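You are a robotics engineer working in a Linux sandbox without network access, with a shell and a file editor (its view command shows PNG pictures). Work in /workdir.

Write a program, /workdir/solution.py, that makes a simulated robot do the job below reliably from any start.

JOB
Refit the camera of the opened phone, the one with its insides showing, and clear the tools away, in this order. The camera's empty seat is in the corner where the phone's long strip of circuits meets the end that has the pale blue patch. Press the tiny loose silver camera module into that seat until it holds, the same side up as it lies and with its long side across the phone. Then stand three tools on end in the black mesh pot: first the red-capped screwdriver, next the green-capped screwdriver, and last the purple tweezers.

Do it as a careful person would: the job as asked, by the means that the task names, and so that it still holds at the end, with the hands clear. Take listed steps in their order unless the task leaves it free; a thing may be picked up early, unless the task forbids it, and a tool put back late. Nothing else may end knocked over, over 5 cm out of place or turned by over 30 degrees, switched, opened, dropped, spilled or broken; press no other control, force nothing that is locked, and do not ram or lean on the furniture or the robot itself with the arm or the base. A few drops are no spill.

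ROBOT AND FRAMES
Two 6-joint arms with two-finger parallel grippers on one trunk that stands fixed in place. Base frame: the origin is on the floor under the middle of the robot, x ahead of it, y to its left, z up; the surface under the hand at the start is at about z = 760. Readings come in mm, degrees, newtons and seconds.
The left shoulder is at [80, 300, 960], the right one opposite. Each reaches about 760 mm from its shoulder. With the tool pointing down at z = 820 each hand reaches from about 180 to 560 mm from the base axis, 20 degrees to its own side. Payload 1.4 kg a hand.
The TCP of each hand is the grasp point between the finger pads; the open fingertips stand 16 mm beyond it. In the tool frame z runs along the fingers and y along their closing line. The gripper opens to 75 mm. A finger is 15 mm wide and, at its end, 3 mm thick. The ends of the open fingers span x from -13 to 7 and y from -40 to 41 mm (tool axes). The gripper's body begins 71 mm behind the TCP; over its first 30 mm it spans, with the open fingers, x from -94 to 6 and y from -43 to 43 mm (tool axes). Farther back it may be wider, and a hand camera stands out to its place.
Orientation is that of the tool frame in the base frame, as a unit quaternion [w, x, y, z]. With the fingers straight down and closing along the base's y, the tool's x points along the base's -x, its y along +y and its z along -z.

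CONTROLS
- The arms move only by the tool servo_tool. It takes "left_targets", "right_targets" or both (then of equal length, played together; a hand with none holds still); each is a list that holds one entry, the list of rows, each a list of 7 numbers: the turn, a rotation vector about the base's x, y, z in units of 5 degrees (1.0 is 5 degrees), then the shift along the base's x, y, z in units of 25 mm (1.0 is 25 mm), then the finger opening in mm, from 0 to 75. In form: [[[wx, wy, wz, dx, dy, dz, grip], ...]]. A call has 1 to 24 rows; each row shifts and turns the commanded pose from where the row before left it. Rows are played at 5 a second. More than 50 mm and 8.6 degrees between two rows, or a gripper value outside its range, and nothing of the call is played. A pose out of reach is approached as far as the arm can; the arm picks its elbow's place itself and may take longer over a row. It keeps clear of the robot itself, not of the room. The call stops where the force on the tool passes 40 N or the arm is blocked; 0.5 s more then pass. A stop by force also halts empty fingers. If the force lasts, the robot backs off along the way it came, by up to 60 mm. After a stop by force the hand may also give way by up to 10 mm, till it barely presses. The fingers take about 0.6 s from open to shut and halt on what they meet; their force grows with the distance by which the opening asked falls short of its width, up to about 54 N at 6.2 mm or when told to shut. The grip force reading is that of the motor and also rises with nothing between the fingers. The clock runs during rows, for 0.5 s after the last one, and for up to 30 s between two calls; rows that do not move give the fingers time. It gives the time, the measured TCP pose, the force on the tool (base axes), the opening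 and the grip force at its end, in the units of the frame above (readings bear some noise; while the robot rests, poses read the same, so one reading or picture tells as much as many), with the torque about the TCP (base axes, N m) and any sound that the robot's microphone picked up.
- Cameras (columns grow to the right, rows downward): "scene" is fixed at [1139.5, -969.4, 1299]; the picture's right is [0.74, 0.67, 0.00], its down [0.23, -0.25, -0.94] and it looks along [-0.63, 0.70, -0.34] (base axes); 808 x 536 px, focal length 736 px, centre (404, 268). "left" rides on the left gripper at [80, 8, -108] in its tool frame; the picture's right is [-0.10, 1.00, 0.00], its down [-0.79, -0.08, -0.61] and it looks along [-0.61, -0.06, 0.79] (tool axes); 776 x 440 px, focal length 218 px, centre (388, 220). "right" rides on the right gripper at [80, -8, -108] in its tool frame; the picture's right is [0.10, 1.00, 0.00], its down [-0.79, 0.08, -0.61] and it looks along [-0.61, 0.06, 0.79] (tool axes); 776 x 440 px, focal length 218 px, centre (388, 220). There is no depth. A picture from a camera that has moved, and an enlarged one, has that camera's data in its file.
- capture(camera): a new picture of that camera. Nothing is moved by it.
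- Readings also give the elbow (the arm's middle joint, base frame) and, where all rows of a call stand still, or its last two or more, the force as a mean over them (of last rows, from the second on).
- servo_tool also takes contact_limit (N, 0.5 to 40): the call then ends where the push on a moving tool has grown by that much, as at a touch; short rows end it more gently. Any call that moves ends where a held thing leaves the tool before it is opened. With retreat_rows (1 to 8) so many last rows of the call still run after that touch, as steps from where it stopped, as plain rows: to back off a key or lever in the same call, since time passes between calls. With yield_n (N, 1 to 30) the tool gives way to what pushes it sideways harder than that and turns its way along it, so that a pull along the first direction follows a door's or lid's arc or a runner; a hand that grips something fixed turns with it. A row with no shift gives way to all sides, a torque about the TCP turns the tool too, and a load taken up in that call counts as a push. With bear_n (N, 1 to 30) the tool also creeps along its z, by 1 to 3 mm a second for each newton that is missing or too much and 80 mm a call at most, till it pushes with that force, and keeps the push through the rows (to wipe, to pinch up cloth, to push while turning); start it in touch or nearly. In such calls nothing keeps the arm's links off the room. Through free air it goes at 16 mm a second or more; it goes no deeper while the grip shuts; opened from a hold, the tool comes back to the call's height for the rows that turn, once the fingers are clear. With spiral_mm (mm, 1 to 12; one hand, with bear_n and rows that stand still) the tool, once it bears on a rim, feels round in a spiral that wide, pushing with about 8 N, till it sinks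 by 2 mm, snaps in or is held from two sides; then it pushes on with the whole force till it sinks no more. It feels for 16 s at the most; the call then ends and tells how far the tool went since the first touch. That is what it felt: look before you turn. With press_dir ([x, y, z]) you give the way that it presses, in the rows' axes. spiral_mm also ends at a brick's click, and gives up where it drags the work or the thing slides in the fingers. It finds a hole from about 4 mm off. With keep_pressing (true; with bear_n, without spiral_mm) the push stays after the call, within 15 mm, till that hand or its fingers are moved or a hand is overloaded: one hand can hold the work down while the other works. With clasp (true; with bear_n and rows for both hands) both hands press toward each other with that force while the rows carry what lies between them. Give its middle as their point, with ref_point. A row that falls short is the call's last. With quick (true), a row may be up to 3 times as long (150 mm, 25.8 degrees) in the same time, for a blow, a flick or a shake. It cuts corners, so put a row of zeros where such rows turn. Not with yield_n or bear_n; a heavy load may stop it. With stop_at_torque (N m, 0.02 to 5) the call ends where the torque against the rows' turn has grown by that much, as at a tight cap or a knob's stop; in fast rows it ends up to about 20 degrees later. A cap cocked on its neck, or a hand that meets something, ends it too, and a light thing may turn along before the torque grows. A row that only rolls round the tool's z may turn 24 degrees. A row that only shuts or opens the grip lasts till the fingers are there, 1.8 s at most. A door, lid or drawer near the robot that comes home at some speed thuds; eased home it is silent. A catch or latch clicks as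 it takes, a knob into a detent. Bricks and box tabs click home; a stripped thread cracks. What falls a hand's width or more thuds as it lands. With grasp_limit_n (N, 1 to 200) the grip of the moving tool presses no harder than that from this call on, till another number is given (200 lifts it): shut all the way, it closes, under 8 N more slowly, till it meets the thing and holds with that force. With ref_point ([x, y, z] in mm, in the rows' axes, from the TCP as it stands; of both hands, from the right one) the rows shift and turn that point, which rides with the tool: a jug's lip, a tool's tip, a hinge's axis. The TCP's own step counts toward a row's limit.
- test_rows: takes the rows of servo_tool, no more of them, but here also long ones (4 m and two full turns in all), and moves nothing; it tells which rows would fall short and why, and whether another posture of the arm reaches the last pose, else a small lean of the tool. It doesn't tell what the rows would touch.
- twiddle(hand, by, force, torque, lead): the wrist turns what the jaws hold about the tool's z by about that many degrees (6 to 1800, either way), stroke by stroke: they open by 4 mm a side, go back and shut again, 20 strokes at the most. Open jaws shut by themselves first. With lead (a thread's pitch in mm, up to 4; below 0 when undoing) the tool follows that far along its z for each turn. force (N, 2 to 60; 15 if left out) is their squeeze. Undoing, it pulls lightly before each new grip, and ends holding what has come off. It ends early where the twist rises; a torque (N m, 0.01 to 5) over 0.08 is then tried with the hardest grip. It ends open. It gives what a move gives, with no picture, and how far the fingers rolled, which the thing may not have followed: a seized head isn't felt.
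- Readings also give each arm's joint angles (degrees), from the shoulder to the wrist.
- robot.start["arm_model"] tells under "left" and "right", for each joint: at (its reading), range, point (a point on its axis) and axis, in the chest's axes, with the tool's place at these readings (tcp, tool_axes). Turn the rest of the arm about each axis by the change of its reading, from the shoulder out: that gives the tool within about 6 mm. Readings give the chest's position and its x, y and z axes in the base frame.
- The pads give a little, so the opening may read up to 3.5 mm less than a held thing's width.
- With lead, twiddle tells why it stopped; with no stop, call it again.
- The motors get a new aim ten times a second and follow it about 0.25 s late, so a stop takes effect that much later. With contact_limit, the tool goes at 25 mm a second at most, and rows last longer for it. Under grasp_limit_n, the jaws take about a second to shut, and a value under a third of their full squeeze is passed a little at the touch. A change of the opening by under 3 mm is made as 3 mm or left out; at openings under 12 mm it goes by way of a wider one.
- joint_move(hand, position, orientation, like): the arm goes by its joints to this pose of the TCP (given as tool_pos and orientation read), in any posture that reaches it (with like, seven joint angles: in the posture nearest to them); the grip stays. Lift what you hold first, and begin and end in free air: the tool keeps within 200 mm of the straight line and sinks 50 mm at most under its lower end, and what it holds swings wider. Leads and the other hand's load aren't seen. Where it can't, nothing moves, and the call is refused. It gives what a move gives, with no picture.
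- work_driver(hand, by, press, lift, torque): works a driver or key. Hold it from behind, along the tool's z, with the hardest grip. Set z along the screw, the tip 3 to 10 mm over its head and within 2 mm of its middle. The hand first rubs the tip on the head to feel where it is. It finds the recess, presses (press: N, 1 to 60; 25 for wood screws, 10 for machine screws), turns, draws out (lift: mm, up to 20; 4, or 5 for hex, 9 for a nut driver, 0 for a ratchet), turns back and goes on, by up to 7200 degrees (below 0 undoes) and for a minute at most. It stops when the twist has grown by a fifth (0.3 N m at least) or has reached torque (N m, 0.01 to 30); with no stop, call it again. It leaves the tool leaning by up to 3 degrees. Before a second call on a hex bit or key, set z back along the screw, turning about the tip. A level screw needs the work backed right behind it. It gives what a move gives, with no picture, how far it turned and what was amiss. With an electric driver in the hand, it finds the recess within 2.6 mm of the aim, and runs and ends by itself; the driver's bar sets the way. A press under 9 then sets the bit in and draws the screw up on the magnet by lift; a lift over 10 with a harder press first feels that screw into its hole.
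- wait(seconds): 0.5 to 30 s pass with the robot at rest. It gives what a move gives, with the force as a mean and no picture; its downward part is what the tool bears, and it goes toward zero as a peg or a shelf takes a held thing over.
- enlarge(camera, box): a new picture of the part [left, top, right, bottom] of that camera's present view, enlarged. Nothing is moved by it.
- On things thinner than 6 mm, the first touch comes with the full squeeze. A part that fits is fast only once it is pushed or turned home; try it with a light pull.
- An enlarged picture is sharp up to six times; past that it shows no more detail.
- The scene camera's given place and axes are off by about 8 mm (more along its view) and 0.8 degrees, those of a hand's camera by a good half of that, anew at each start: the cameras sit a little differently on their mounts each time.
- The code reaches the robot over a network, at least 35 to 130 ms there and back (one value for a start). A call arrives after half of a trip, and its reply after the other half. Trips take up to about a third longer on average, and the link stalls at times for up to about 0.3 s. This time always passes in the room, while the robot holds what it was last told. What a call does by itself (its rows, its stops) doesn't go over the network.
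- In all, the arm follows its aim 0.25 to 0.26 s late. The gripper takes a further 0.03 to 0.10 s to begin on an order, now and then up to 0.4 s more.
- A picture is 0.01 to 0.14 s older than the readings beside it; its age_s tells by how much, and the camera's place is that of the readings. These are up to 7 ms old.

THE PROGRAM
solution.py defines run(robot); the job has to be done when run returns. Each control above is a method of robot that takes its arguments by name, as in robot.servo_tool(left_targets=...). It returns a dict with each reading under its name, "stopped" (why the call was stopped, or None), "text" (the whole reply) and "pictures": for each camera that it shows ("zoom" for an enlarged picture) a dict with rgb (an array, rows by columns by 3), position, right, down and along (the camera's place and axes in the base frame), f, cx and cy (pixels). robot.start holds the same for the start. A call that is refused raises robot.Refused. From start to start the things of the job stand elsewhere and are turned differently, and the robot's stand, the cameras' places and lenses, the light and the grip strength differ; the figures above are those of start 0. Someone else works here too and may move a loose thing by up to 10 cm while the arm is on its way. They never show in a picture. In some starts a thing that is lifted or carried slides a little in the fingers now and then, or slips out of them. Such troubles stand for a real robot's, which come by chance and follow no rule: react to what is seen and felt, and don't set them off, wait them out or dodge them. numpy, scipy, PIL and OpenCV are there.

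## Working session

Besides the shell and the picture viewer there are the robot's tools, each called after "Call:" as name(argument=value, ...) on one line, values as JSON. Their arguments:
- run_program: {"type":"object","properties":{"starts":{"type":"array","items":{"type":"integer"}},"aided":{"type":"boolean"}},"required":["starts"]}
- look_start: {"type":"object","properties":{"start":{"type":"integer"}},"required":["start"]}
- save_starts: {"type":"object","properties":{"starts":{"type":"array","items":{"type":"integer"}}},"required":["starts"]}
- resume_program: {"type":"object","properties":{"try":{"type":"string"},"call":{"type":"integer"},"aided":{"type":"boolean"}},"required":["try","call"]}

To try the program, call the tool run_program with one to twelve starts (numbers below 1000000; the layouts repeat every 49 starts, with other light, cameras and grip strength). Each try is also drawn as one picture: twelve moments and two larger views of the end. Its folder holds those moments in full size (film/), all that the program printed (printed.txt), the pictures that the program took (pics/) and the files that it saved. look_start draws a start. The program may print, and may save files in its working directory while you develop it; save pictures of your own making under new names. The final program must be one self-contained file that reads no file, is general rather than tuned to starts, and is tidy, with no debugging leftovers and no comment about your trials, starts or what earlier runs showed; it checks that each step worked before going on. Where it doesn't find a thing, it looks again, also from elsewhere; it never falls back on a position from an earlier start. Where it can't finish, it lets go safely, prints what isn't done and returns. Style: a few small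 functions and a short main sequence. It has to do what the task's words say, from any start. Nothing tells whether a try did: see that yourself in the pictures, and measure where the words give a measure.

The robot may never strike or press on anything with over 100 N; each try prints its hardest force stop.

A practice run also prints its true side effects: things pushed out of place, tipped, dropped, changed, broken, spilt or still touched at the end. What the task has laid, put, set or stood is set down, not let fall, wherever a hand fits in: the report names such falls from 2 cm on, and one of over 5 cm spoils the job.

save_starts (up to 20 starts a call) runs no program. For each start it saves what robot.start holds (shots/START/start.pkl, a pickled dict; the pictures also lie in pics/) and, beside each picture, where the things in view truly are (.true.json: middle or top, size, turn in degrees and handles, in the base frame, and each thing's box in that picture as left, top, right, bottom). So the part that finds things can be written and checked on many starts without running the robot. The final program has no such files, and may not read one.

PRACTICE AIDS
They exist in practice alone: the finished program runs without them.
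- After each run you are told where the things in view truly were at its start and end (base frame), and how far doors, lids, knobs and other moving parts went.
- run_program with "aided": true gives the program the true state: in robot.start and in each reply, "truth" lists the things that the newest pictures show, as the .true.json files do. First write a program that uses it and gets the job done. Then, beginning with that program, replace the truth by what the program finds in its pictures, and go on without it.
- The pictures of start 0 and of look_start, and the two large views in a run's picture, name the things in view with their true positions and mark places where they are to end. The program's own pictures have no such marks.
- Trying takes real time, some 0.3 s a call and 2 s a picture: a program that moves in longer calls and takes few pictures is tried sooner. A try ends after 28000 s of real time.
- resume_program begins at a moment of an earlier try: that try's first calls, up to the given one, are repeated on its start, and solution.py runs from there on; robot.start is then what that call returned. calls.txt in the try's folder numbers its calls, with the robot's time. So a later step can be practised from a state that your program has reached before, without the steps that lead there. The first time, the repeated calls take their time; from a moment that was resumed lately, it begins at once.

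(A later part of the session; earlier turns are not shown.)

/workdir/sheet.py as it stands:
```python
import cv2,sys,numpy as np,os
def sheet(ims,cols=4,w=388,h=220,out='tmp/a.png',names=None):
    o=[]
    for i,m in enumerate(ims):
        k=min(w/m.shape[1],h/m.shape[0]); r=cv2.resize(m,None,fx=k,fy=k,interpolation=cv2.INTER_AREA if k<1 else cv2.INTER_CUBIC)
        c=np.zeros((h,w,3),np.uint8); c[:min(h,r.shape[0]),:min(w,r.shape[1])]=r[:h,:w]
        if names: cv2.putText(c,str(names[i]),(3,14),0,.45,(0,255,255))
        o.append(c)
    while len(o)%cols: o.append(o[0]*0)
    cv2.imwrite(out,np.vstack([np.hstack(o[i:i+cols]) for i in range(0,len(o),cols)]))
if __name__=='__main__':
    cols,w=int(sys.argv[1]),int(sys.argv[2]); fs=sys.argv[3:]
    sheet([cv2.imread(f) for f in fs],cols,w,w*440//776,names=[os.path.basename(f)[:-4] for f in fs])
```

Call:
run_program(starts=[318,319,320,321,322,323,324,325,326,327,328,329])

```text
start 318: the program ran to its end; ended at 493 s after 364 calls; force stops 0; side effects: none; picture: runs/048_start318/film.png
truly, at the start (base frame, mm): opened phone middle [308.0, -159.0, 763.0], turned 81.0 degrees; red-capped screwdriver middle [378.0, -267.0, 766.0], turned 87.0 degrees; pen pot middle [549.0, -168.0, 809.0], turned -143.0 degrees; green-capped screwdriver middle [382.0, -310.0, 766.0], turned 87.0 degrees; purple tweezers middle [503.0, -313.0, 766.0], turned 39.0 degrees; green swivel cap middle [443.0, -302.0, 770.0], turned to -2.9 degrees (shut 0.0, open 360.0); red swivel cap middle [439.0, -259.0, 770.0], turned to -2.9 degrees (shut 0.0, open 360.0); steel pry card middle [363.0, -310.0, 760.0], turned -138.0 degrees; steel tweezers leg middle [448.0, -329.0, 763.0], turned to -0.0 degrees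 (shut 0.0, open 1.0); steel tweezers middle [443.0, -325.0, 763.0], turned -154.0 degrees; purple tweezers leg middle [499.0, -313.0, 766.0], turned to -0.0 degrees (shut 0.0, open 1.0); heating plate switch middle [363.0, -418.0, 780.0], turned to -11.0 degrees (shut -11.0, open 11.0); tape roll middle [516.0, -370.0, 770.0], turned -160.0 degrees; camera module middle [440.0, -170.0, 761.0], turned -82.0 degrees; bubble wrap middle [532.0, -366.0, 761.0], its own corners [[483.0, -314.0, 761.0], [477.0, -410.0, 761.0], [581.0, -418.0, 761.0], [587.0, -322.0, 761.0]], 100% lying open; screen heating plate middle [461.0, -494.0, 771.0], turned -93.0 degrees
truly, at the end (base frame, mm): opened phone middle [308.0, -159.0, 763.0], turned 81.0 degrees; red-capped screwdriver middle [557.0, -149.0, 820.0], turned -16.0 degrees; pen pot middle [550.0, -168.0, 809.0], turned -143.0 degrees; green-capped screwdriver middle [551.0, -162.0, 813.0], turned 139.0 degrees; purple tweezers middle [548.0, -171.0, 819.0], turned -139.0 degrees; steel pry card middle [363.0, -311.0, 760.0], turned -138.0 degrees; steel tweezers leg middle [448.0, -329.0, 763.0], turned to -0.0 degrees (shut 0.0, open 1.0); steel tweezers middle [443.0, -325.0, 763.0], turned -154.0 degrees; heating plate switch middle [363.0, -418.0, 780.0], turned to -11.0 degrees (shut -11.0, open 11.0); tape roll middle [516.0, -370.0, 770.0], turned -160.0 degrees; camera module middle [279.0, -224.0, 763.0], turned -100.0 degrees; bubble wrap middle [532.0, -366.0, 761.0], its own corners [[483.0, -314.0, 761.0], [477.0, -410.0, 761.0], [581.0, -418.0, 761.0], [587.0, -322.0, 761.0]], 100% lying open; purple tweezers leg middle [551.0, -172.0, 821.0], turned to -0.0 degrees (shut 0.0, open 1.0); opened phone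 side key middle [265.0, -193.0, 764.0], slid to -0.0 (shut 0.0, open 1.0); green swivel cap middle [586.0, -165.0, 864.0], turned to 34.2 degrees (shut 0.0, open 360.0); white phone middle [406.0, 79.0, 765.0], turned -85.0 degrees
truly, parts that move: green swivel cap turns from 0 (shut) to 360 (open) degrees: -2.9 at the start, -2.9 to 34.9 on the way, 34.2 at the end; red swivel cap turns from 0 (shut) to 360 (open) degrees: -2.9 at the start, -2.9 to 8.3 on the way, 7.4 at the end; steel tweezers leg turns from 0 (shut) to 1 (open) degrees: -0 at the start, -0 to -0 on the way, -0 at the end; purple tweezers leg turns from 0 (shut) to 1 (open) degrees: -0 at the start, -0 to 1.1 on the way, -0 at the end; heating plate switch turns from -11 (shut) to 11 (open) degrees: -11 at the start, -11 to -11 on the way, -11 at the end; heating plate dial turns from 0 (shut) to 240 (open) degrees: 0 at the start, 0 to 0 on the way, 0 at the end; opened phone side key slides from 0 (shut) to 1 (open) mm: -0 at the start, -0 to -0 on the way, -0 at the end; cracked black phone side key slides from 0 (shut) to 1 (open) mm: -0 at the start, -0 to -0 on the way, -0 at the end
The job is done.

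start 319: the program ran to its end; ended at 487 s after 358 calls; force stops 0; side effects: none; picture: runs/048_start319/film.png
truly, at the start (base frame, mm): opened phone middle [403.0, -159.0, 763.0], turned 94.0 degrees; red-capped screwdriver middle [428.0, -267.0, 766.0], turned 87.0 degrees; pen pot middle [579.0, -113.0, 809.0], turned 53.0 degrees; green-capped screwdriver middle [432.0, -310.0, 766.0], turned 87.0 degrees; purple tweezers middle [553.0, -313.0, 766.0], turned 39.0 degrees; steel pry card middle [413.0, -310.0, 760.0], turned -138.0 degrees; green swivel cap middle [493.0, -302.0, 770.0], turned to -2.9 degrees (shut 0.0, open 360.0); red swivel cap middle [489.0, -259.0, 770.0], turned to -2.9 degrees (shut 0.0, open 360.0); heating plate switch middle [413.0, -418.0, 780.0], turned to -11.0 degrees (shut -11.0, open 11.0); opened phone side key middle [368.0, -202.0, 764.0], slid to -0.0 (shut 0.0, open 1.0); steel tweezers leg middle [498.0, -329.0, 763.0], turned to -0.0 degrees (shut 0.0, open 1.0); steel tweezers middle [493.0, -325.0, 763.0], turned -154.0 degrees; purple tweezers leg middle [549.0, -313.0, 766.0], turned to -0.0 degrees (shut 0.0, open 1.0); camera module middle [490.0, -170.0, 761.0], turned -82.0 degrees; tape roll middle [566.0, -370.0, 770.0], turned -160.0 degrees; bubble wrap middle [582.0, -366.0, 761.0], its own corners [[533.0, -314.0, 761.0], [527.0, -410.0, 761.0], [631.0, -418.0, 761.0], [637.0, -322.0, 761.0]], 100% lying open
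truly, at the end (base frame, mm): opened phone middle [403.0, -159.0, 763.0], turned 94.0 degrees; red-capped screwdriver middle [588.0, -114.0, 813.0], turned 166.0 degrees; pen pot middle [583.0, -112.0, 809.0], turned 53.0 degrees; green-capped screwdriver middle [579.0, -124.0, 813.0], turned 3.0 degrees; purple tweezers middle [579.0, -108.0, 819.0], turned -171.0 degrees; steel pry card middle [413.0, -310.0, 760.0], turned -138.0 degrees; camera module middle [390.0, -229.0, 763.0], turned -86.0 degrees; heating plate switch middle [413.0, -418.0, 780.0], turned to -11.0 degrees (shut -11.0, open 11.0); steel tweezers leg middle [498.0, -329.0, 763.0], turned to -0.0 degrees (shut 0.0, open 1.0); steel tweezers middle [493.0, -325.0, 763.0], turned -154.0 degrees; white phone middle [456.0, 79.0, 765.0], turned -85.0 degrees; yellowed phone case middle [456.0, 79.0, 765.0], turned -85.0 degrees; tape roll middle [566.0, -370.0, 770.0], turned -160.0 degrees; bubble wrap middle [582.0, -366.0, 761.0], its own corners [[533.0, -314.0, 761.0], [527.0, -410.0, 761.0], [631.0, -418.0, 761.0], [637.0, -322.0, 761.0]], 100% lying open; heating plate dial middle [414.0, -541.0, 788.0], turned to 0.0 degrees (shut 0.0, open 240.0); screen heating plate middle [511.0, -494.0, 771.0], turned -93.0 degrees
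truly, parts that move: green swivel cap turns from 0 (shut) to 360 (open) degrees: -2.9 at the start, -5.1 to -2 on the way, -5.1 at the end; red swivel cap turns from 0 (shut) to 360 (open) degrees: -2.9 at the start, -6.9 to 0.6 on the way, 0.2 at the end; heating plate switch turns from -11 (shut) to 11 (open) degrees: -11 at the start, -11 to -11 on the way, -11 at the end; opened phone side key slides from 0 (shut) to 1 (open) mm: -0 at the start, -0 to -0 on the way, -0 at the end; steel tweezers leg turns from 0 (shut) to 1 (open) degrees: -0 at the start, -0 to -0 on the way, -0 at the end; purple tweezers leg turns from 0 (shut) to 1 (open) degrees: -0 at the start, -0 to 1.1 on the way, -0 at the end; heating plate dial turns from 0 (shut) to 240 (open) degrees: 0 at the start, 0 to 0 on the way, 0 at the end; cracked black phone side key slides from 0 (shut) to 1 (open) mm: -0 at the start, -0 to -0 on the way, -0 at the end
The job is done.

start 320: the program ran to its end; ended at 491 s after 355 calls; force stops 0; side effects: none; picture: runs/048_start320/film.png
truly, at the start (base frame, mm): opened phone middle [340.0, -200.0, 763.0], turned -106.0 degrees; red-capped screwdriver middle [428.0, -317.0, 766.0], turned 87.0 degrees; pen pot middle [591.0, -166.0, 809.0], turned 36.0 degrees; green-capped screwdriver middle [432.0, -360.0, 766.0], turned 87.0 degrees; purple tweezers middle [553.0, -363.0, 766.0], turned 39.0 degrees; steel pry card middle [413.0, -360.0, 760.0], turned -138.0 degrees; red swivel cap middle [489.0, -309.0, 770.0], turned to -2.9 degrees (shut 0.0, open 360.0); green swivel cap middle [493.0, -352.0, 770.0], turned to -2.9 degrees (shut 0.0, open 360.0); camera module middle [490.0, -220.0, 761.0], turned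 -82.0 degrees; steel tweezers leg middle [498.0, -379.0, 763.0], turned to -0.0 degrees (shut 0.0, open 1.0); steel tweezers middle [493.0, -375.0, 763.0], turned -154.0 degrees; heating plate switch middle [413.0, -468.0, 780.0], turned to -11.0 degrees (shut -11.0, open 11.0); purple tweezers leg middle [549.0, -363.0, 766.0], turned to -0.0 degrees (shut 0.0, open 1.0); tape roll middle [566.0, -420.0, 770.0], turned -160.0 degrees; bubble wrap middle [582.0, -416.0, 761.0], its own corners [[533.0, -364.0, 761.0], [527.0, -460.0, 761.0], [631.0, -468.0, 761.0], [637.0, -372.0, 761.0]], 100% lying open; cracked black phone middle [455.0, -54.0, 764.0], turned -88.0 degrees
truly, at the end (base frame, mm): opened phone middle [340.0, -200.0, 763.0], turned -106.0 degrees; red-capped screwdriver middle [597.0, -170.0, 813.0], turned 113.0 degrees; pen pot middle [592.0, -166.0, 809.0], turned 36.0 degrees; green-capped screwdriver middle [587.0, -178.0, 813.0], turned 132.0 degrees; purple tweezers middle [589.0, -164.0, 819.0], turned -180.0 degrees; steel pry card middle [413.0, -361.0, 760.0], turned -138.0 degrees; steel tweezers leg middle [498.0, -379.0, 763.0], turned to -0.0 degrees (shut 0.0, open 1.0); steel tweezers middle [493.0, -375.0, 763.0], turned -154.0 degrees; heating plate switch middle [413.0, -468.0, 780.0], turned to -11.0 degrees (shut -11.0, open 11.0); camera module middle [377.0, -140.0, 763.0], turned -107.0 degrees; green swivel cap middle [620.0, -187.0, 865.0], turned to 15.9 degrees (shut 0.0, open 360.0); purple tweezers leg middle [591.0, -167.0, 821.0], turned to -0.0 degrees (shut 0.0, open 1.0); tape roll middle [566.0, -420.0, 770.0], turned -160.0 degrees; red swivel cap middle [617.0, -141.0, 864.0], turned to 0.3 degrees (shut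 0.0, open 360.0); bubble wrap middle [582.0, -416.0, 761.0], its own corners [[533.0, -364.0, 761.0], [527.0, -460.0, 761.0], [630.0, -468.0, 761.0], [637.0, -372.0, 761.0]], 100% lying open; white phone middle [456.0, 29.0, 765.0], turned -85.0 degrees
truly, parts that move: red swivel cap turns from 0 (shut) to 360 (open) degrees: -2.9 at the start, -2.9 to 4.1 on the way, 0.3 at the end; green swivel cap turns from 0 (shut) to 360 (open) degrees: -2.9 at the start, -2.9 to 16 on the way, 15.9 at the end; steel tweezers leg turns from 0 (shut) to 1 (open) degrees: -0 at the start, -0 to -0 on the way, -0 at the end; heating plate switch turns from -11 (shut) to 11 (open) degrees: -11 at the start, -11 to -11 on the way, -11 at the end; purple tweezers leg turns from 0 (shut) to 1 (open) degrees: -0 at the start, -0 to 1.1 on the way, -0 at the end; heating plate dial turns from 0 (shut) to 240 (open) degrees: 0 at the start, 0 to 0 on the way, 0 at the end; white phone side key slides from 0 (shut) to 1 (open) mm: -0 at the start, -0 to -0 on the way, -0 at the end; opened phone side key slides from 0 (shut) to 1 (open) mm: -0 at the start, -0 to -0 on the way, -0 at the end
The job is done.

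start 321: the program ran to its end; ended at 490 s after 346 calls; force stops 0; side effects: none; picture: runs/048_start321/film.png
truly, at the start (base frame, mm): opened phone middle [330.0, -158.0, 763.0], turned 161.0 degrees; red-capped screwdriver middle [378.0, -267.0, 766.0], turned 87.0 degrees; pen pot middle [528.0, -129.0, 809.0], turned -173.0 degrees; green-capped screwdriver middle [382.0, -310.0, 766.0], turned 87.0 degrees; purple tweezers middle [503.0, -313.0, 766.0], turned 39.0 degrees; green swivel cap middle [443.0, -302.0, 770.0], turned to -2.9 degrees (shut 0.0, open 360.0); red swivel cap middle [439.0, -259.0, 770.0], turned to -2.9 degrees (shut 0.0, open 360.0); steel pry card middle [363.0, -310.0, 760.0], turned -138.0 degrees; steel tweezers leg middle [448.0, -329.0, 763.0], turned to -0.0 degrees (shut 0.0, open 1.0); steel tweezers middle [443.0, -325.0, 763.0], turned -154.0 degrees; purple tweezers leg middle [499.0, -313.0, 766.0], turned to -0.0 degrees (shut 0.0, open 1.0); opened phone side key middle [355.0, -207.0, 764.0], slid to -0.0 (shut 0.0, open 1.0); heating plate switch middle [363.0, -418.0, 780.0], turned to -11.0 degrees (shut -11.0, open 11.0); tape roll middle [516.0, -370.0, 770.0], turned -160.0 degrees; camera module middle [440.0, -170.0, 761.0], turned -82.0 degrees; bubble wrap middle [532.0, -366.0, 761.0], its own corners [[483.0, -314.0, 761.0], [477.0, -410.0, 761.0], [581.0, -418.0, 761.0], [587.0, -322.0, 761.0]], 100% lying open
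truly, at the end (base frame, mm): opened phone middle [330.0, -158.0, 763.0], turned 161.0 degrees; red-capped screwdriver middle [537.0, -115.0, 818.0], turned 110.0 degrees; pen pot middle [529.0, -128.0, 809.0], turned -173.0 degrees; green-capped screwdriver middle [531.0, -125.0, 813.0], turned -128.0 degrees; purple tweezers middle [527.0, -132.0, 819.0], turned -154.0 degrees; steel pry card middle [363.0, -311.0, 760.0], turned -138.0 degrees; steel tweezers leg middle [448.0, -329.0, 763.0], turned to -0.0 degrees (shut 0.0, open 1.0); steel tweezers middle [443.0, -325.0, 763.0], turned -154.0 degrees; opened phone side key middle [356.0, -207.0, 764.0], slid to -0.0 (shut 0.0, open 1.0); camera module middle [389.0, -198.0, 763.0], turned -18.0 degrees; heating plate switch middle [363.0, -418.0, 780.0], turned to -11.0 degrees (shut -11.0, open 11.0); tape roll middle [516.0, -370.0, 770.0], turned -160.0 degrees; bubble wrap middle [532.0, -366.0, 761.0], its own corners [[483.0, -314.0, 761.0], [477.0, -410.0, 761.0], [581.0, -418.0, 761.0], [587.0, -322.0, 761.0]], 100% lying open; purple tweezers leg middle [531.0, -133.0, 821.0], turned to -0.0 degrees (shut 0.0, open 1.0); white phone middle [406.0, 79.0, 765.0], turned -85.0 degrees; yellowed phone case middle [406.0, 79.0, 765.0], turned -85.0 degrees
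truly, parts that move: green swivel cap turns from 0 (shut) to 360 (open) degrees: -2.9 at the start, -2.9 to 29.6 on the way, 23.2 at the end; red swivel cap turns from 0 (shut) to 360 (open) degrees: -2.9 at the start, -2.9 to 6.2 on the way, 3.7 at the end; steel tweezers leg turns from 0 (shut) to 1 (open) degrees: -0 at the start, -0 to -0 on the way, -0 at the end; purple tweezers leg turns from 0 (shut) to 1 (open) degrees: -0 at the start, -0 to 1.1 on the way, -0 at the end; opened phone side key slides from 0 (shut) to 1 (open) mm: -0 at the start, -0 to -0 on the way, -0 at the end; heating plate switch turns from -11 (shut) to 11 (open) degrees: -11 at the start, -11 to -11 on the way, -11 at the end; cracked black phone side key slides from 0 (shut) to 1 (open) mm: -0 at the start, -0 to -0 on the way, -0 at the end; heating plate dial turns from 0 (shut) to 240 (open) degrees: 0 at the start, 0 to 0 on the way, 0 at the end
The job is done.

start 322: the program ran to its end; ended at 511 s after 353 calls; force stops 0; side effects: none; picture: runs/048_start322/film.png
truly, at the start (base frame, mm): opened phone middle [388.0, -145.0, 763.0], turned -178.0 degrees; red-capped screwdriver middle [428.0, -267.0, 766.0], turned 87.0 degrees; pen pot middle [580.0, -191.0, 809.0], turned -88.0 degrees; green-capped screwdriver middle [432.0, -310.0, 766.0], turned 87.0 degrees; purple tweezers middle [411.0, -377.0, 764.0], turned 180.0 degrees; steel pry card middle [413.0, -310.0, 760.0], turned -138.0 degrees; purple tweezers leg middle [413.0, -380.0, 764.0], turned to -0.0 degrees (shut 0.0, open 1.0); green swivel cap middle [493.0, -302.0, 770.0], turned to -2.9 degrees (shut 0.0, open 360.0); red swivel cap middle [489.0, -259.0, 770.0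], turned to -2.9 degrees (shut 0.0, open 360.0); heating plate switch middle [413.0, -418.0, 780.0], turned to -11.0 degrees (shut -11.0, open 11.0); steel tweezers leg middle [498.0, -329.0, 763.0], turned to -0.0 degrees (shut 0.0, open 1.0); steel tweezers middle [493.0, -325.0, 763.0], turned -154.0 degrees; camera module middle [490.0, -170.0, 761.0], turned -82.0 degrees; tape roll middle [566.0, -370.0, 770.0], turned -160.0 degrees; bubble wrap middle [582.0, -366.0, 761.0], its own corners [[533.0, -314.0, 761.0], [527.0, -410.0, 761.0], [630.0, -418.0, 761.0], [637.0, -322.0, 761.0]], 100% lying open; screen heating plate middle [511.0, -494.0, 771.0], turned -93.0 degrees
truly, at the end (base frame, mm): opened phone middle [388.0, -145.0, 763.0], turned -178.0 degrees; red-capped screwdriver middle [571.0, -109.0, 819.0], turned 133.0 degrees; pen pot middle [562.0, -124.0, 809.0], turned -87.0 degrees; green-capped screwdriver middle [559.0, -134.0, 813.0], turned 64.0 degrees; purple tweezers middle [568.0, -122.0, 818.0], turned -143.0 degrees; steel pry card middle [413.0, -310.0, 760.0], turned -138.0 degrees; heating plate switch middle [413.0, -418.0, 780.0], turned to -11.0 degrees (shut -11.0, open 11.0); steel tweezers leg middle [498.0, -329.0, 763.0], turned to -0.0 degrees (shut 0.0, open 1.0); steel tweezers middle [493.0, -325.0, 763.0], turned -154.0 degrees; opened phone side key middle [430.0, -181.0, 764.0], slid to -0.0 (shut 0.0, open 1.0); camera module middle [457.0, -161.0, 763.0], turned -179.0 degrees; tape roll middle [566.0, -370.0, 770.0], turned -160.0 degrees; white phone middle [456.0, 79.0, 765.0], turned -85.0 degrees; yellowed phone case middle [456.0, 79.0, 765.0], turned -85.0 degrees; green swivel cap middle [594.0, -140.0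, 864.0], turned to -7.5 degrees (shut 0.0, open 360.0); bubble wrap middle [582.0, -366.0, 761.0], its own corners [[533.0, -314.0, 761.0], [527.0, -410.0, 761.0], [630.0, -418.0, 761.0], [637.0, -322.0, 761.0]], 100% lying open
truly, parts that move: purple tweezers leg turns from 0 (shut) to 1 (open) degrees: -0 at the start, -0 to -0 on the way, -0 at the end; green swivel cap turns from 0 (shut) to 360 (open) degrees: -2.9 at the start, -7.6 to -0.2 on the way, -7.5 at the end; red swivel cap turns from 0 (shut) to 360 (open) degrees: -2.9 at the start, -41.5 to -2.8 on the way, -41.5 at the end; heating plate switch turns from -11 (shut) to 11 (open) degrees: -11 at the start, -11 to -11 on the way, -11 at the end; steel tweezers leg turns from 0 (shut) to 1 (open) degrees: -0 at the start, -0 to -0 on the way, -0 at the end; heating plate dial turns from 0 (shut) to 240 (open) degrees: 0 at the start, 0 to 0 on the way, 0 at the end; white phone side key slides from 0 (shut) to 1 (open) mm: -0 at the start, -0 to -0 on the way, -0 at the end; opened phone side key slides from 0 (shut) to 1 (open) mm: -0 at the start, -0 to -0 on the way, -0 at the end
The job is done.

start 323: the program ran to its end; ended at 494 s after 343 calls; force stops 0; side effects: none; picture: runs/048_start323/film.png
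truly, at the start (base frame, mm): opened phone middle [367.0, -161.0, 763.0], turned 150.0 degrees; red-capped screwdriver middle [428.0, -267.0, 766.0], turned 87.0 degrees; pen pot middle [576.0, -133.0, 809.0], turned 76.0 degrees; green-capped screwdriver middle [432.0, -310.0, 766.0], turned 87.0 degrees; purple tweezers middle [553.0, -313.0, 766.0], turned 39.0 degrees; steel pry card middle [413.0, -310.0, 760.0], turned -138.0 degrees; green swivel cap middle [493.0, -302.0, 770.0], turned to -2.9 degrees (shut 0.0, open 360.0); red swivel cap middle [489.0, -259.0, 770.0], turned to -2.9 degrees (shut 0.0, open 360.0); heating plate switch middle [413.0, -418.0, 780.0], turned to -11.0 degrees (shut -11.0, open 11.0); steel tweezers leg middle [498.0, -329.0, 763.0], turned to -0.0 degrees (shut 0.0, open 1.0); steel tweezers middle [493.0, -325.0, 763.0], turned -154.0 degrees; purple tweezers leg middle [549.0, -313.0, 766.0], turned to -0.0 degrees (shut 0.0, open 1.0); camera module middle [490.0, -170.0, 761.0], turned -82.0 degrees; tape roll middle [566.0, -370.0, 770.0], turned -160.0 degrees; bubble wrap middle [582.0, -366.0, 761.0], its own corners [[533.0, -314.0, 761.0], [527.0, -410.0, 761.0], [631.0, -418.0, 761.0], [637.0, -322.0, 761.0]], 100% lying open; screen heating plate middle [511.0, -494.0, 771.0], turned -93.0 degrees
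truly, at the end (base frame, mm): opened phone middle [367.0, -161.0, 763.0], turned 151.0 degrees; red-capped screwdriver middle [583.0, -134.0, 813.0], turned 134.0 degrees; pen pot middle [578.0, -132.0, 809.0], turned 77.0 degrees; green-capped screwdriver middle [574.0, -147.0, 813.0], turned 94.0 degrees; purple tweezers middle [575.0, -131.0, 819.0], turned -175.0 degrees; steel pry card middle [413.0, -311.0, 760.0], turned -138.0 degrees; opened phone side key middle [383.0, -214.0, 764.0], slid to -0.0 (shut 0.0, open 1.0); heating plate switch middle [413.0, -418.0, 780.0], turned to -11.0 degrees (shut -11.0, open 11.0); camera module middle [418.0, -211.0, 763.0], turned -27.0 degrees; steel tweezers leg middle [498.0, -329.0, 763.0], turned to -0.0 degrees (shut 0.0, open 1.0); steel tweezers middle [493.0, -325.0, 763.0], turned -154.0 degrees; white phone middle [456.0, 79.0, 765.0], turned -85.0 degrees; yellowed phone case middle [456.0, 79.0, 765.0], turned -85.0 degrees; tape roll middle [566.0, -370.0, 770.0], turned -160.0 degrees; green swivel cap middle [606.0, -155.0, 866.0], turned to -2.6 degrees (shut 0.0, open 360.0); bubble wrap middle [582.0, -366.0, 761.0], its own corners [[533.0, -314.0, 761.0], [527.0, -410.0, 761.0], [630.0, -418.0, 761.0], [637.0, -322.0, 761.0]], 100% lying open
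truly, parts that move: green swivel cap turns from 0 (shut) to 360 (open) degrees: -2.9 at the start, -3 to -2.5 on the way, -2.6 at the end; red swivel cap turns from 0 (shut) to 360 (open) degrees: -2.9 at the start, -21.8 to -2.6 on the way, -21.7 at the end; heating plate switch turns from -11 (shut) to 11 (open) degrees: -11 at the start, -11 to -11 on the way, -11 at the end; steel tweezers leg turns from 0 (shut) to 1 (open) degrees: -0 at the start, -0 to -0 on the way, -0 at the end; purple tweezers leg turns from 0 (shut) to 1 (open) degrees: -0 at the start, -0 to 1.1 on the way, -0 at the end; heating plate dial turns from 0 (shut) to 240 (open) degrees: 0 at the start, 0 to 0 on the way, 0 at the end; opened phone side key slides from 0 (shut) to 1 (open) mm: -0 at the start, -0 to -0 on the way, -0 at the end; cracked black phone side key slides from 0 (shut) to 1 (open) mm: -0 at the start, -0 to -0 on the way, -0 at the end
The job is done.

start 324: the program ran to its end; ended at 552 s after 398 calls; force stops 0; side effects: none; picture: runs/048_start324/film.png
truly, at the start (base frame, mm): opened phone middle [333.0, -138.0, 763.0], turned -150.0 degrees; red-capped screwdriver middle [378.0, -267.0, 766.0], turned 87.0 degrees; pen pot middle [528.0, -184.0, 809.0], turned 143.0 degrees; green-capped screwdriver middle [382.0, -310.0, 766.0], turned 87.0 degrees; purple tweezers middle [503.0, -313.0, 766.0], turned 39.0 degrees; green swivel cap middle [443.0, -302.0, 770.0], turned to -2.9 degrees (shut 0.0, open 360.0); steel pry card middle [363.0, -310.0, 760.0], turned -138.0 degrees; red swivel cap middle [439.0, -259.0, 770.0], turned to -2.9 degrees (shut 0.0, open 360.0); steel tweezers leg middle [448.0, -329.0, 763.0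], turned to -0.0 degrees (shut 0.0, open 1.0); steel tweezers middle [443.0, -325.0, 763.0], turned -154.0 degrees; purple tweezers leg middle [499.0, -313.0, 766.0], turned to -0.0 degrees (shut 0.0, open 1.0); heating plate switch middle [363.0, -418.0, 780.0], turned to -11.0 degrees (shut -11.0, open 11.0); tape roll middle [516.0, -370.0, 770.0], turned -160.0 degrees; camera module middle [440.0, -170.0, 761.0], turned -82.0 degrees; bubble wrap middle [532.0, -366.0, 761.0], its own corners [[483.0, -314.0, 761.0], [477.0, -410.0, 761.0], [581.0, -418.0, 761.0], [587.0, -322.0, 761.0]], 100% lying open; opened phone side key middle [387.0, -150.0, 764.0], slid to -0.0 (shut 0.0, open 1.0)
truly, at the end (base frame, mm): opened phone middle [333.0, -138.0, 763.0], turned -150.0 degrees; red-capped screwdriver middle [547.0, -174.0, 820.0], turned 145.0 degrees; pen pot middle [529.0, -183.0, 809.0], turned 143.0 degrees; green-capped screwdriver middle [539.0, -193.0, 818.0], turned 113.0 degrees; purple tweezers middle [525.0, -176.0, 816.0], turned -142.0 degrees; steel pry card middle [363.0, -310.0, 760.0], turned -138.0 degrees; steel tweezers leg middle [448.0, -329.0, 763.0], turned to -0.0 degrees (shut 0.0, open 1.0); steel tweezers middle [443.0, -325.0, 763.0], turned -154.0 degrees; heating plate switch middle [363.0, -418.0, 780.0], turned to -11.0 degrees (shut -11.0, open 11.0); green swivel cap middle [561.0, -207.0, 874.0], turned to -20.4 degrees (shut 0.0, open 360.0); tape roll middle [516.0, -370.0, 770.0], turned -160.0 degrees; purple tweezers leg middle [527.0, -178.0, 819.0], turned to -0.0 degrees (shut 0.0, open 1.0); red swivel cap middle [565.0, -169.0, 879.0], turned to -7.6 degrees (shut 0.0, open 360.0); bubble wrap middle [532.0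, -366.0, 761.0], its own corners [[483.0, -314.0, 761.0], [477.0, -410.0, 761.0], [581.0, -418.0, 761.0], [587.0, -322.0, 761.0]], 100% lying open; white phone middle [406.0, 79.0, 765.0], turned -85.0 degrees; yellowed phone case middle [406.0, 79.0, 765.0], turned -85.0 degrees
truly, parts that move: green swivel cap turns from 0 (shut) to 360 (open) degrees: -2.9 at the start, -20.5 to -2.9 on the way, -20.4 at the end; red swivel cap turns from 0 (shut) to 360 (open) degrees: -2.9 at the start, -7.6 to 4.2 on the way, -7.6 at the end; steel tweezers leg turns from 0 (shut) to 1 (open) degrees: -0 at the start, -0 to -0 on the way, -0 at the end; purple tweezers leg turns from 0 (shut) to 1 (open) degrees: -0 at the start, -0 to 1.1 on the way, -0 at the end; heating plate switch turns from -11 (shut) to 11 (open) degrees: -11 at the start, -11 to -11 on the way, -11 at the end; opened phone side key slides from 0 (shut) to 1 (open) mm: -0 at the start, -0 to -0 on the way, -0 at the end; cracked black phone side key slides from 0 (shut) to 1 (open) mm: -0 at the start, -0 to -0 on the way, -0 at the end; heating plate dial turns from 0 (shut) to 240 (open) degrees: 0 at the start, 0 to 0 on the way, 0 at the end
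The job is done.

start 325: the program ran to its end; ended at 629 s after 469 calls; force stops 0; side effects: none; picture: runs/048_start325/film.png
truly, at the start (base frame, mm): opened phone middle [330.0, -177.0, 763.0], turned -17.0 degrees; red-capped screwdriver middle [378.0, -267.0, 766.0], turned 87.0 degrees; pen pot middle [511.0, -188.0, 809.0], turned -98.0 degrees; green-capped screwdriver middle [382.0, -310.0, 766.0], turned 87.0 degrees; purple tweezers middle [503.0, -313.0, 766.0], turned 39.0 degrees; green swivel cap middle [443.0, -302.0, 770.0], turned to -2.9 degrees (shut 0.0, open 360.0); red swivel cap middle [439.0, -259.0, 770.0], turned to -2.9 degrees (shut 0.0, open 360.0); steel pry card middle [363.0, -310.0, 760.0], turned -138.0 degrees; steel tweezers leg middle [448.0, -329.0, 763.0], turned to -0.0 degrees (shut 0.0, open 1.0); steel tweezers middle [443.0, -325.0, 763.0], turned -154.0 degrees; purple tweezers leg middle [499.0, -313.0, 766.0], turned to -0.0 degrees (shut 0.0, open 1.0); heating plate switch middle [363.0, -418.0, 780.0], turned to -11.0 degrees (shut -11.0, open 11.0); tape roll middle [516.0, -370.0, 770.0], turned -160.0 degrees; camera module middle [440.0, -170.0, 761.0], turned -82.0 degrees; bubble wrap middle [532.0, -366.0, 761.0], its own corners [[483.0, -314.0, 761.0], [477.0, -410.0, 761.0], [581.0, -418.0, 761.0], [587.0, -322.0, 761.0]], 100% lying open; screen heating plate middle [461.0, -494.0, 771.0], turned -93.0 degrees
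truly, at the end (base frame, mm): opened phone middle [330.0, -177.0, 763.0], turned -17.0 degrees; red-capped screwdriver middle [523.0, -174.0, 819.0], turned 83.0 degrees; pen pot middle [512.0, -188.0, 809.0], turned -98.0 degrees; green-capped screwdriver middle [525.0, -200.0, 819.0], turned 30.0 degrees; purple tweezers middle [516.0, -191.0, 816.0], turned -149.0 degrees; steel pry card middle [363.0, -310.0, 760.0], turned -138.0 degrees; green swivel cap middle [544.0, -211.0, 877.0], turned to 8.6 degrees (shut 0.0, open 360.0); steel tweezers leg middle [448.0, -329.0, 763.0], turned to -0.0 degrees (shut 0.0, open 1.0); steel tweezers middle [443.0, -325.0, 763.0], turned -154.0 degrees; heating plate switch middle [363.0, -418.0, 780.0], turned to -11.0 degrees (shut -11.0, open 11.0); purple tweezers leg middle [519.0, -191.0, 818.0], turned to -0.0 degrees (shut 0.0, open 1.0); red swivel cap middle [534.0, -155.0, 878.0], turned to 5.9 degrees (shut 0.0, open 360.0); tape roll middle [516.0, -370.0, 770.0], turned -160.0 degrees; white phone middle [406.0, 79.0, 765.0], turned -85.0 degrees; bubble wrap middle [532.0, -366.0, 761.0], its own corners [[483.0, -314.0, 761.0], [477.0, -410.0, 761.0], [580.0, -418.0, 761.0], [587.0, -322.0, 761.0]], 100% lying open; yellowed phone case middle [406.0, 79.0, 765.0], turned -85.0 degrees
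truly, parts that move: green swivel cap turns from 0 (shut) to 360 (open) degrees: -2.9 at the start, -5.4 to 8.8 on the way, 8.6 at the end; red swivel cap turns from 0 (shut) to 360 (open) degrees: -2.9 at the start, -3 to 12 on the way, 5.9 at the end; steel tweezers leg turns from 0 (shut) to 1 (open) degrees: -0 at the start, -0 to -0 on the way, -0 at the end; purple tweezers leg turns from 0 (shut) to 1 (open) degrees: -0 at the start, -0 to 1.1 on the way, -0 at the end; heating plate switch turns from -11 (shut) to 11 (open) degrees: -11 at the start, -11 to -11 on the way, -11 at the end; heating plate dial turns from 0 (shut) to 240 (open) degrees: 0 at the start, 0 to 0 on the way, 0 at the end; cracked black phone side key slides from 0 (shut) to 1 (open) mm: -0 at the start, -0 to -0 on the way, -0 at the end; white phone side key slides from 0 (shut) to 1 (open) mm: -0 at the start, -0 to -0 on the way, -0 at the end
Trying again: the camera module is not where it should be
The job is done.

start 326: the program ran to its end; ended at 589 s after 415 calls; force stops 0; side effects: none; picture: runs/048_start326/film.png
truly, at the start (base frame, mm): opened phone middle [406.0, -166.0, 763.0], turned -174.0 degrees; red-capped screwdriver middle [478.0, -267.0, 766.0], turned 87.0 degrees; pen pot middle [617.0, -167.0, 809.0], turned 114.0 degrees; green-capped screwdriver middle [482.0, -310.0, 766.0], turned 87.0 degrees; purple tweezers middle [603.0, -313.0, 766.0], turned 39.0 degrees; steel pry card middle [463.0, -310.0, 760.0], turned -138.0 degrees; heating plate switch middle [463.0, -418.0, 780.0], turned to -11.0 degrees (shut -11.0, open 11.0); green swivel cap middle [543.0, -302.0, 770.0], turned to -2.9 degrees (shut 0.0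, open 360.0); red swivel cap middle [539.0, -259.0, 770.0], turned to -2.9 degrees (shut 0.0, open 360.0); steel tweezers leg middle [548.0, -329.0, 763.0], turned to -0.0 degrees (shut 0.0, open 1.0); steel tweezers middle [543.0, -325.0, 763.0], turned -154.0 degrees; camera module middle [540.0, -170.0, 761.0], turned -82.0 degrees; purple tweezers leg middle [599.0, -313.0, 766.0], turned to -0.0 degrees (shut 0.0, open 1.0); tape roll middle [616.0, -370.0, 770.0], turned -160.0 degrees; heating plate dial middle [464.0, -541.0, 788.0], turned to 0.0 degrees (shut 0.0, open 240.0); bubble wrap middle [632.0, -366.0, 761.0], its own corners [[583.0, -314.0, 761.0], [577.0, -410.0, 761.0], [681.0, -418.0, 761.0], [687.0, -322.0, 761.0]], 100% lying open
truly, at the end (base frame, mm): opened phone middle [406.0, -166.0, 763.0], turned -174.0 degrees; red-capped screwdriver middle [626.0, -150.0, 820.0], turned 65.0 degrees; pen pot middle [616.0, -167.0, 809.0], turned 114.0 degrees; green-capped screwdriver middle [619.0, -164.0, 813.0], turned -2.0 degrees; purple tweezers middle [613.0, -165.0, 819.0], turned -167.0 degrees; steel pry card middle [463.0, -310.0, 760.0], turned -138.0 degrees; opened phone side key middle [450.0, -199.0, 764.0], slid to -0.0 (shut 0.0, open 1.0); heating plate switch middle [463.0, -418.0, 780.0], turned to -11.0 degrees (shut -11.0, open 11.0); camera module middle [476.0, -177.0, 763.0], turned -174.0 degrees; steel tweezers leg middle [548.0, -329.0, 763.0], turned to -0.0 degrees (shut 0.0, open 1.0); steel tweezers middle [543.0, -325.0, 763.0], turned -154.0 degrees; white phone middle [506.0, 79.0, 765.0], turned -85.0 degrees; yellowed phone case middle [506.0, 79.0, 765.0], turned -85.0 degrees; purple tweezers leg middle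 [614.0, -168.0, 822.0], turned to -0.0 degrees (shut 0.0, open 1.0); green swivel cap middle [645.0, -188.0, 864.0], turned to 19.6 degrees (shut 0.0, open 360.0); heating plate dial middle [464.0, -541.0, 788.0], turned to 0.0 degrees (shut 0.0, open 240.0)
truly, parts that move: heating plate switch turns from -11 (shut) to 11 (open) degrees: -11 at the start, -11 to -11 on the way, -11 at the end; green swivel cap turns from 0 (shut) to 360 (open) degrees: -2.9 at the start, -2.9 to 19.6 on the way, 19.6 at the end; red swivel cap turns from 0 (shut) to 360 (open) degrees: -2.9 at the start, -4.8 to -2.7 on the way, -4.8 at the end; steel tweezers leg turns from 0 (shut) to 1 (open) degrees: -0 at the start, -0 to -0 on the way, -0 at the end; purple tweezers leg turns from 0 (shut) to 1 (open) degrees: -0 at the start, -0 to 1.1 on the way, -0 at the end; heating plate dial turns from 0 (shut) to 240 (open) degrees: 0 at the start, 0 to 0 on the way, 0 at the end; white phone side key slides from 0 (shut) to 1 (open) mm: -0 at the start, -0 to -0 on the way, -0 at the end; opened phone side key slides from 0 (shut) to 1 (open) mm: -0 at the start, -0 to -0 on the way, -0 at the end
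The job is done.

start 327: the program ran to its end; ended at 599 s after 416 calls; force stops 0; side effects: none; picture: runs/048_start327/film.png
truly, at the start (base frame, mm): opened phone middle [414.0, -223.0, 763.0], turned -4.0 degrees; red-capped screwdriver middle [478.0, -317.0, 766.0], turned 87.0 degrees; pen pot middle [614.0, -239.0, 809.0], turned -110.0 degrees; green-capped screwdriver middle [482.0, -360.0, 766.0], turned 87.0 degrees; purple tweezers middle [603.0, -363.0, 766.0], turned 39.0 degrees; steel pry card middle [463.0, -360.0, 760.0], turned -138.0 degrees; red swivel cap middle [539.0, -309.0, 770.0], turned to -2.9 degrees (shut 0.0, open 360.0); green swivel cap middle [543.0, -352.0, 770.0], turned to -2.9 degrees (shut 0.0, open 360.0); camera module middle [540.0, -220.0, 761.0], turned -82.0 degrees; heating plate switch middle [463.0, -468.0, 780.0], turned to -11.0 degrees (shut -11.0, open 11.0); steel tweezers leg middle [548.0, -379.0, 763.0], turned to -0.0 degrees (shut 0.0, open 1.0); steel tweezers middle [543.0, -375.0, 763.0], turned -154.0 degrees; purple tweezers leg middle [599.0, -363.0, 766.0], turned to -0.0 degrees (shut 0.0, open 1.0); tape roll middle [616.0, -420.0, 770.0], turned -160.0 degrees; bubble wrap middle [632.0, -416.0, 761.0], its own corners [[583.0, -364.0, 761.0], [577.0, -460.0, 761.0], [681.0, -468.0, 761.0], [687.0, -372.0, 761.0]], 100% lying open; cracked black phone middle [505.0, -54.0, 764.0], turned -88.0 degrees
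truly, at the end (base frame, mm): opened phone middle [414.0, -223.0, 763.0], turned -4.0 degrees; red-capped screwdriver middle [633.0, -233.0, 820.0], turned 160.0 degrees; pen pot middle [615.0, -239.0, 809.0], turned -109.0 degrees; green-capped screwdriver middle [618.0, -238.0, 813.0], turned -131.0 degrees; purple tweezers middle [611.0, -238.0, 819.0], turned -173.0 degrees; camera module middle [347.0, -200.0, 763.0], turned 178.0 degrees; steel pry card middle [463.0, -360.0, 760.0], turned -138.0 degrees; heating plate switch middle [463.0, -468.0, 780.0], turned to -11.0 degrees (shut -11.0, open 11.0); steel tweezers leg middle [548.0, -379.0, 763.0], turned to -0.0 degrees (shut 0.0, open 1.0); steel tweezers middle [543.0, -375.0, 763.0], turned -154.0 degrees; purple tweezers leg middle [612.0, -240.0, 822.0], turned to -0.0 degrees (shut 0.0, open 1.0); green swivel cap middle [640.0, -265.0, 864.0], turned to 13.2 degrees (shut 0.0, open 360.0); red swivel cap middle [651.0, -226.0, 879.0], turned to -12.6 degrees (shut 0.0, open 360.0); white phone middle [506.0, 29.0, 765.0], turned -85.0 degrees; yellowed phone case middle [506.0, 29.0, 765.0], turned -85.0 degrees; tape roll middle [616.0, -420.0, 770.0], turned -160.0 degrees
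truly, parts that move: red swivel cap turns from 0 (shut) to 360 (open) degrees: -2.9 at the start, -13.1 to 6.2 on the way, -12.6 at the end; green swivel cap turns from 0 (shut) to 360 (open) degrees: -2.9 at the start, -4.2 to 13.2 on the way, 13.2 at the end; heating plate switch turns from -11 (shut) to 11 (open) degrees: -11 at the start, -11 to -11 on the way, -11 at the end; steel tweezers leg turns from 0 (shut) to 1 (open) degrees: -0 at the start, -0 to -0 on the way, -0 at the end; purple tweezers leg turns from 0 (shut) to 1 (open) degrees: -0 at the start, -0 to 1.1 on the way, -0 at the end; heating plate dial turns from 0 (shut) to 240 (open) degrees: 0 at the start, 0 to 0 on the way, 0 at the end; white phone side key slides from 0 (shut) to 1 (open) mm: -0 at the start, -0 to -0 on the way, -0 at the end; cracked black phone side key slides from 0 (shut) to 1 (open) mm: -0 at the start, -0 to -0 on the way, -0 at the end
The job is done.

start 328: the program ran to its end; ended at 489 s after 337 calls; force stops 0; side effects: none; picture: runs/048_start328/film.png
truly, at the start (base frame, mm): opened phone middle [377.0, -207.0, 763.0], turned 8.0 degrees; red-capped screwdriver middle [428.0, -317.0, 766.0], turned 87.0 degrees; pen pot middle [586.0, -261.0, 809.0], turned 84.0 degrees; green-capped screwdriver middle [432.0, -360.0, 766.0], turned 87.0 degrees; purple tweezers middle [553.0, -363.0, 766.0], turned 39.0 degrees; steel pry card middle [413.0, -360.0, 760.0], turned -138.0 degrees; red swivel cap middle [489.0, -309.0, 770.0], turned to -2.9 degrees (shut 0.0, open 360.0); green swivel cap middle [493.0, -352.0, 770.0], turned to -2.9 degrees (shut 0.0, open 360.0); camera module middle [490.0, -220.0, 761.0], turned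 -82.0 degrees; steel tweezers leg middle [498.0, -379.0, 763.0], turned to -0.0 degrees (shut 0.0, open 1.0); steel tweezers middle [493.0, -375.0, 763.0], turned -154.0 degrees; heating plate switch middle [413.0, -468.0, 780.0], turned to -11.0 degrees (shut -11.0, open 11.0); purple tweezers leg middle [549.0, -363.0, 766.0], turned to -0.0 degrees (shut 0.0, open 1.0); tape roll middle [566.0, -420.0, 770.0], turned -160.0 degrees; bubble wrap middle [582.0, -416.0, 761.0], its own corners [[533.0, -364.0, 761.0], [527.0, -460.0, 761.0], [631.0, -468.0, 761.0], [637.0, -372.0, 761.0]], 100% lying open; cracked black phone middle [455.0, -54.0, 764.0], turned -88.0 degrees
truly, at the end (base frame, mm): opened phone middle [377.0, -207.0, 763.0], turned 8.0 degrees; red-capped screwdriver middle [595.0, -247.0, 819.0], turned 14.0 degrees; pen pot middle [587.0, -261.0, 809.0], turned 84.0 degrees; green-capped screwdriver middle [604.0, -263.0, 819.0], turned -150.0 degrees; purple tweezers middle [587.0, -257.0, 816.0], turned -168.0 degrees; steel pry card middle [413.0, -361.0, 760.0], turned -138.0 degrees; camera module middle [306.0, -199.0, 763.0], turned -172.0 degrees; steel tweezers middle [493.0, -387.0, 763.0], turned -145.0 degrees; steel tweezers leg middle [499.0, -389.0, 763.0], turned to -0.0 degrees (shut 0.0, open 1.0); heating plate switch middle [413.0, -468.0, 780.0], turned to -11.0 degrees (shut -11.0, open 11.0); purple tweezers leg middle [589.0, -260.0, 818.0], turned to -0.0 degrees (shut 0.0, open 1.0); red swivel cap middle [610.0, -229.0, 876.0], turned to 6.0 degrees (shut 0.0, open 360.0); green swivel cap middle [626.0, -266.0, 877.0], turned to -7.0 degrees (shut 0.0, open 360.0); tape roll middle [580.0, -428.0, 779.0], turned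 -163.0 degrees; white phone middle [456.0, 29.0, 765.0], turned -85.0 degrees; yellowed phone case middle [456.0, 29.0, 765.0], turned -85.0 degrees
truly, parts that move: red swivel cap turns from 0 (shut) to 360 (open) degrees: -2.9 at the start, -2.9 to 7.4 on the way, 6 at the end; green swivel cap turns from 0 (shut) to 360 (open) degrees: -2.9 at the start, -7.3 to 4.5 on the way, -7 at the end; steel tweezers leg turns from 0 (shut) to 1 (open) degrees: -0 at the start, -0 to -0 on the way, -0 at the end; heating plate switch turns from -11 (shut) to 11 (open) degrees: -11 at the start, -11 to -11 on the way, -11 at the end; purple tweezers leg turns from 0 (shut) to 1 (open) degrees: -0 at the start, -0 to 0.5 on the way, -0 at the end; heating plate dial turns from 0 (shut) to 240 (open) degrees: 0 at the start, 0 to 0 on the way, 0 at the end; white phone side key slides from 0 (shut) to 1 (open) mm: -0 at the start, -0 to -0 on the way, -0 at the end; opened phone side key slides from 0 (shut) to 1 (open) mm: -0 at the start, -0 to -0 on the way, -0 at the end
The job is done.

start 329: the program ran to its end; ended at 593 s after 406 calls; force stops 0; side effects: none; picture: runs/048_start329/film.png
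truly, at the start (base frame, mm): opened phone middle [426.0, -120.0, 763.0], turned -160.0 degrees; red-capped screwdriver middle [478.0, -267.0, 766.0], turned 87.0 degrees; pen pot middle [632.0, -161.0, 809.0], turned -53.0 degrees; green-capped screwdriver middle [482.0, -310.0, 766.0], turned 87.0 degrees; purple tweezers middle [603.0, -313.0, 766.0], turned 39.0 degrees; steel pry card middle [463.0, -310.0, 760.0], turned -138.0 degrees; heating plate switch middle [463.0, -418.0, 780.0], turned to -11.0 degrees (shut -11.0, open 11.0); green swivel cap middle [543.0, -302.0, 770.0], turned to -2.9 degrees (shut 0.0, open 360.0); red swivel cap middle [539.0, -259.0, 770.0], turned to -2.9 degrees (shut 0.0, open 360.0); steel tweezers leg middle [548.0, -329.0, 763.0], turned to -0.0 degrees (shut 0.0, open 1.0); steel tweezers middle [543.0, -325.0, 763.0], turned -154.0 degrees; camera module middle [540.0, -170.0, 761.0], turned -82.0 degrees; purple tweezers leg middle [599.0, -313.0, 766.0], turned to -0.0 degrees (shut 0.0, open 1.0); tape roll middle [616.0, -370.0, 770.0], turned -160.0 degrees; heating plate dial middle [464.0, -541.0, 788.0], turned to 0.0 degrees (shut 0.0, open 240.0); bubble wrap middle [632.0, -366.0, 761.0], its own corners [[583.0, -314.0, 761.0], [577.0, -410.0, 761.0], [681.0, -418.0, 761.0], [687.0, -322.0, 761.0]], 100% lying open
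truly, at the end (base frame, mm): opened phone middle [427.0, -120.0, 763.0], turned -160.0 degrees; red-capped screwdriver middle [638.0, -144.0, 820.0], turned -12.0 degrees; pen pot middle [631.0, -163.0, 809.0], turned -54.0 degrees; green-capped screwdriver middle [634.0, -161.0, 813.0], turned 80.0 degrees; purple tweezers middle [628.0, -155.0, 818.0], turned -159.0 degrees; steel pry card middle [463.0, -312.0, 760.0], turned -137.0 degrees; heating plate switch middle [463.0, -418.0, 780.0], turned to -11.0 degrees (shut -11.0, open 11.0); steel tweezers leg middle [548.0, -329.0, 763.0], turned to -0.0 degrees (shut 0.0, open 1.0); steel tweezers middle [543.0, -325.0, 763.0], turned -154.0 degrees; opened phone side key middle [478.0, -141.0, 764.0], slid to -0.0 (shut 0.0, open 1.0); white phone middle [506.0, 79.0, 765.0], turned -85.0 degrees; yellowed phone case middle [506.0, 79.0, 765.0], turned -85.0 degrees; camera module middle [498.0, -113.0, 763.0], turned -160.0 degrees; heating plate dial middle [464.0, -541.0, 788.0], turned to 0.0 degrees (shut 0.0, open 240.0); tape roll middle [616.0, -370.0, 770.0], turned -160.0 degrees; purple tweezers leg middle [629.0, -157.0, 821.0], turned to -0.0 degrees (shut 0.0, open 1.0)
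truly, parts that move: heating plate switch turns from -11 (shut) to 11 (open) degrees: -11 at the start, -11 to -11 on the way, -11 at the end; green swivel cap turns from 0 (shut) to 360 (open) degrees: -2.9 at the start, -2.9 to 12.4 on the way, -2.4 at the end; red swivel cap turns from 0 (shut) to 360 (open) degrees: -2.9 at the start, -3 to 10.3 on the way, 3 at the end; steel tweezers leg turns from 0 (shut) to 1 (open) degrees: -0 at the start, -0 to -0 on the way, -0 at the end; purple tweezers leg turns from 0 (shut) to 1 (open) degrees: -0 at the start, -0 to 1.1 on the way, -0 at the end; heating plate dial turns from 0 (shut) to 240 (open) degrees: 0 at the start, 0 to 0 on the way, 0 at the end; white phone side key slides from 0 (shut) to 1 (open) mm: -0 at the start, -0 to -0 on the way, -0 at the end; cracked black phone side key slides from 0 (shut) to 1 (open) mm: -0 at the start, -0 to -0 on the way, -0 at the end
Trying again: stopped in row 1 (right hand): the held thing left the tool
Trying again: stopped in row 6 (right hand): the held thing left the tool
The job is done.
```

```bash
cd /workdir && python - <<'EOF'
import cv2,glob
from sheet import sheet
ims=[];names=[]
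for s in (324,325):
    r=glob.glob(f'runs/048_start{s}')[0]
    z=sorted(glob.glob(r+'/pics/*_zoom.png')); w=sorted(glob.glob(r+'/pics/*_right.png')); sc=sorted(glob.glob(r+'/pics/*_scene.png'))
    print(s,[x[-12:-9] for x in z],[x[-13:-10] for x in w[-5:]])
    # the picture after the press is the last zoom before the first tool is taken
    for f in (z[-5],z[-4],w[-2],w[-4]): ims.append(cv2.imread(f)); names.append(f'{s} '+f.split('/')[-1][:-4])
sheet(ims,4,480,272,names=names)
EOF
cat runs/048_start325/printed.txt
```

```text
324 ['083', '107', '120', '129', '143', '170', '218', '281', '341', '393'] ['417', '421', '425', '428', '431']
325 ['082', '108', '142', '170', '184', '199', '206', '218', '244', '287', '356', '416', '465'] ['489', '494', '497', '500', '503']
Trying again: the camera module is not where it should be
The job is done.
```

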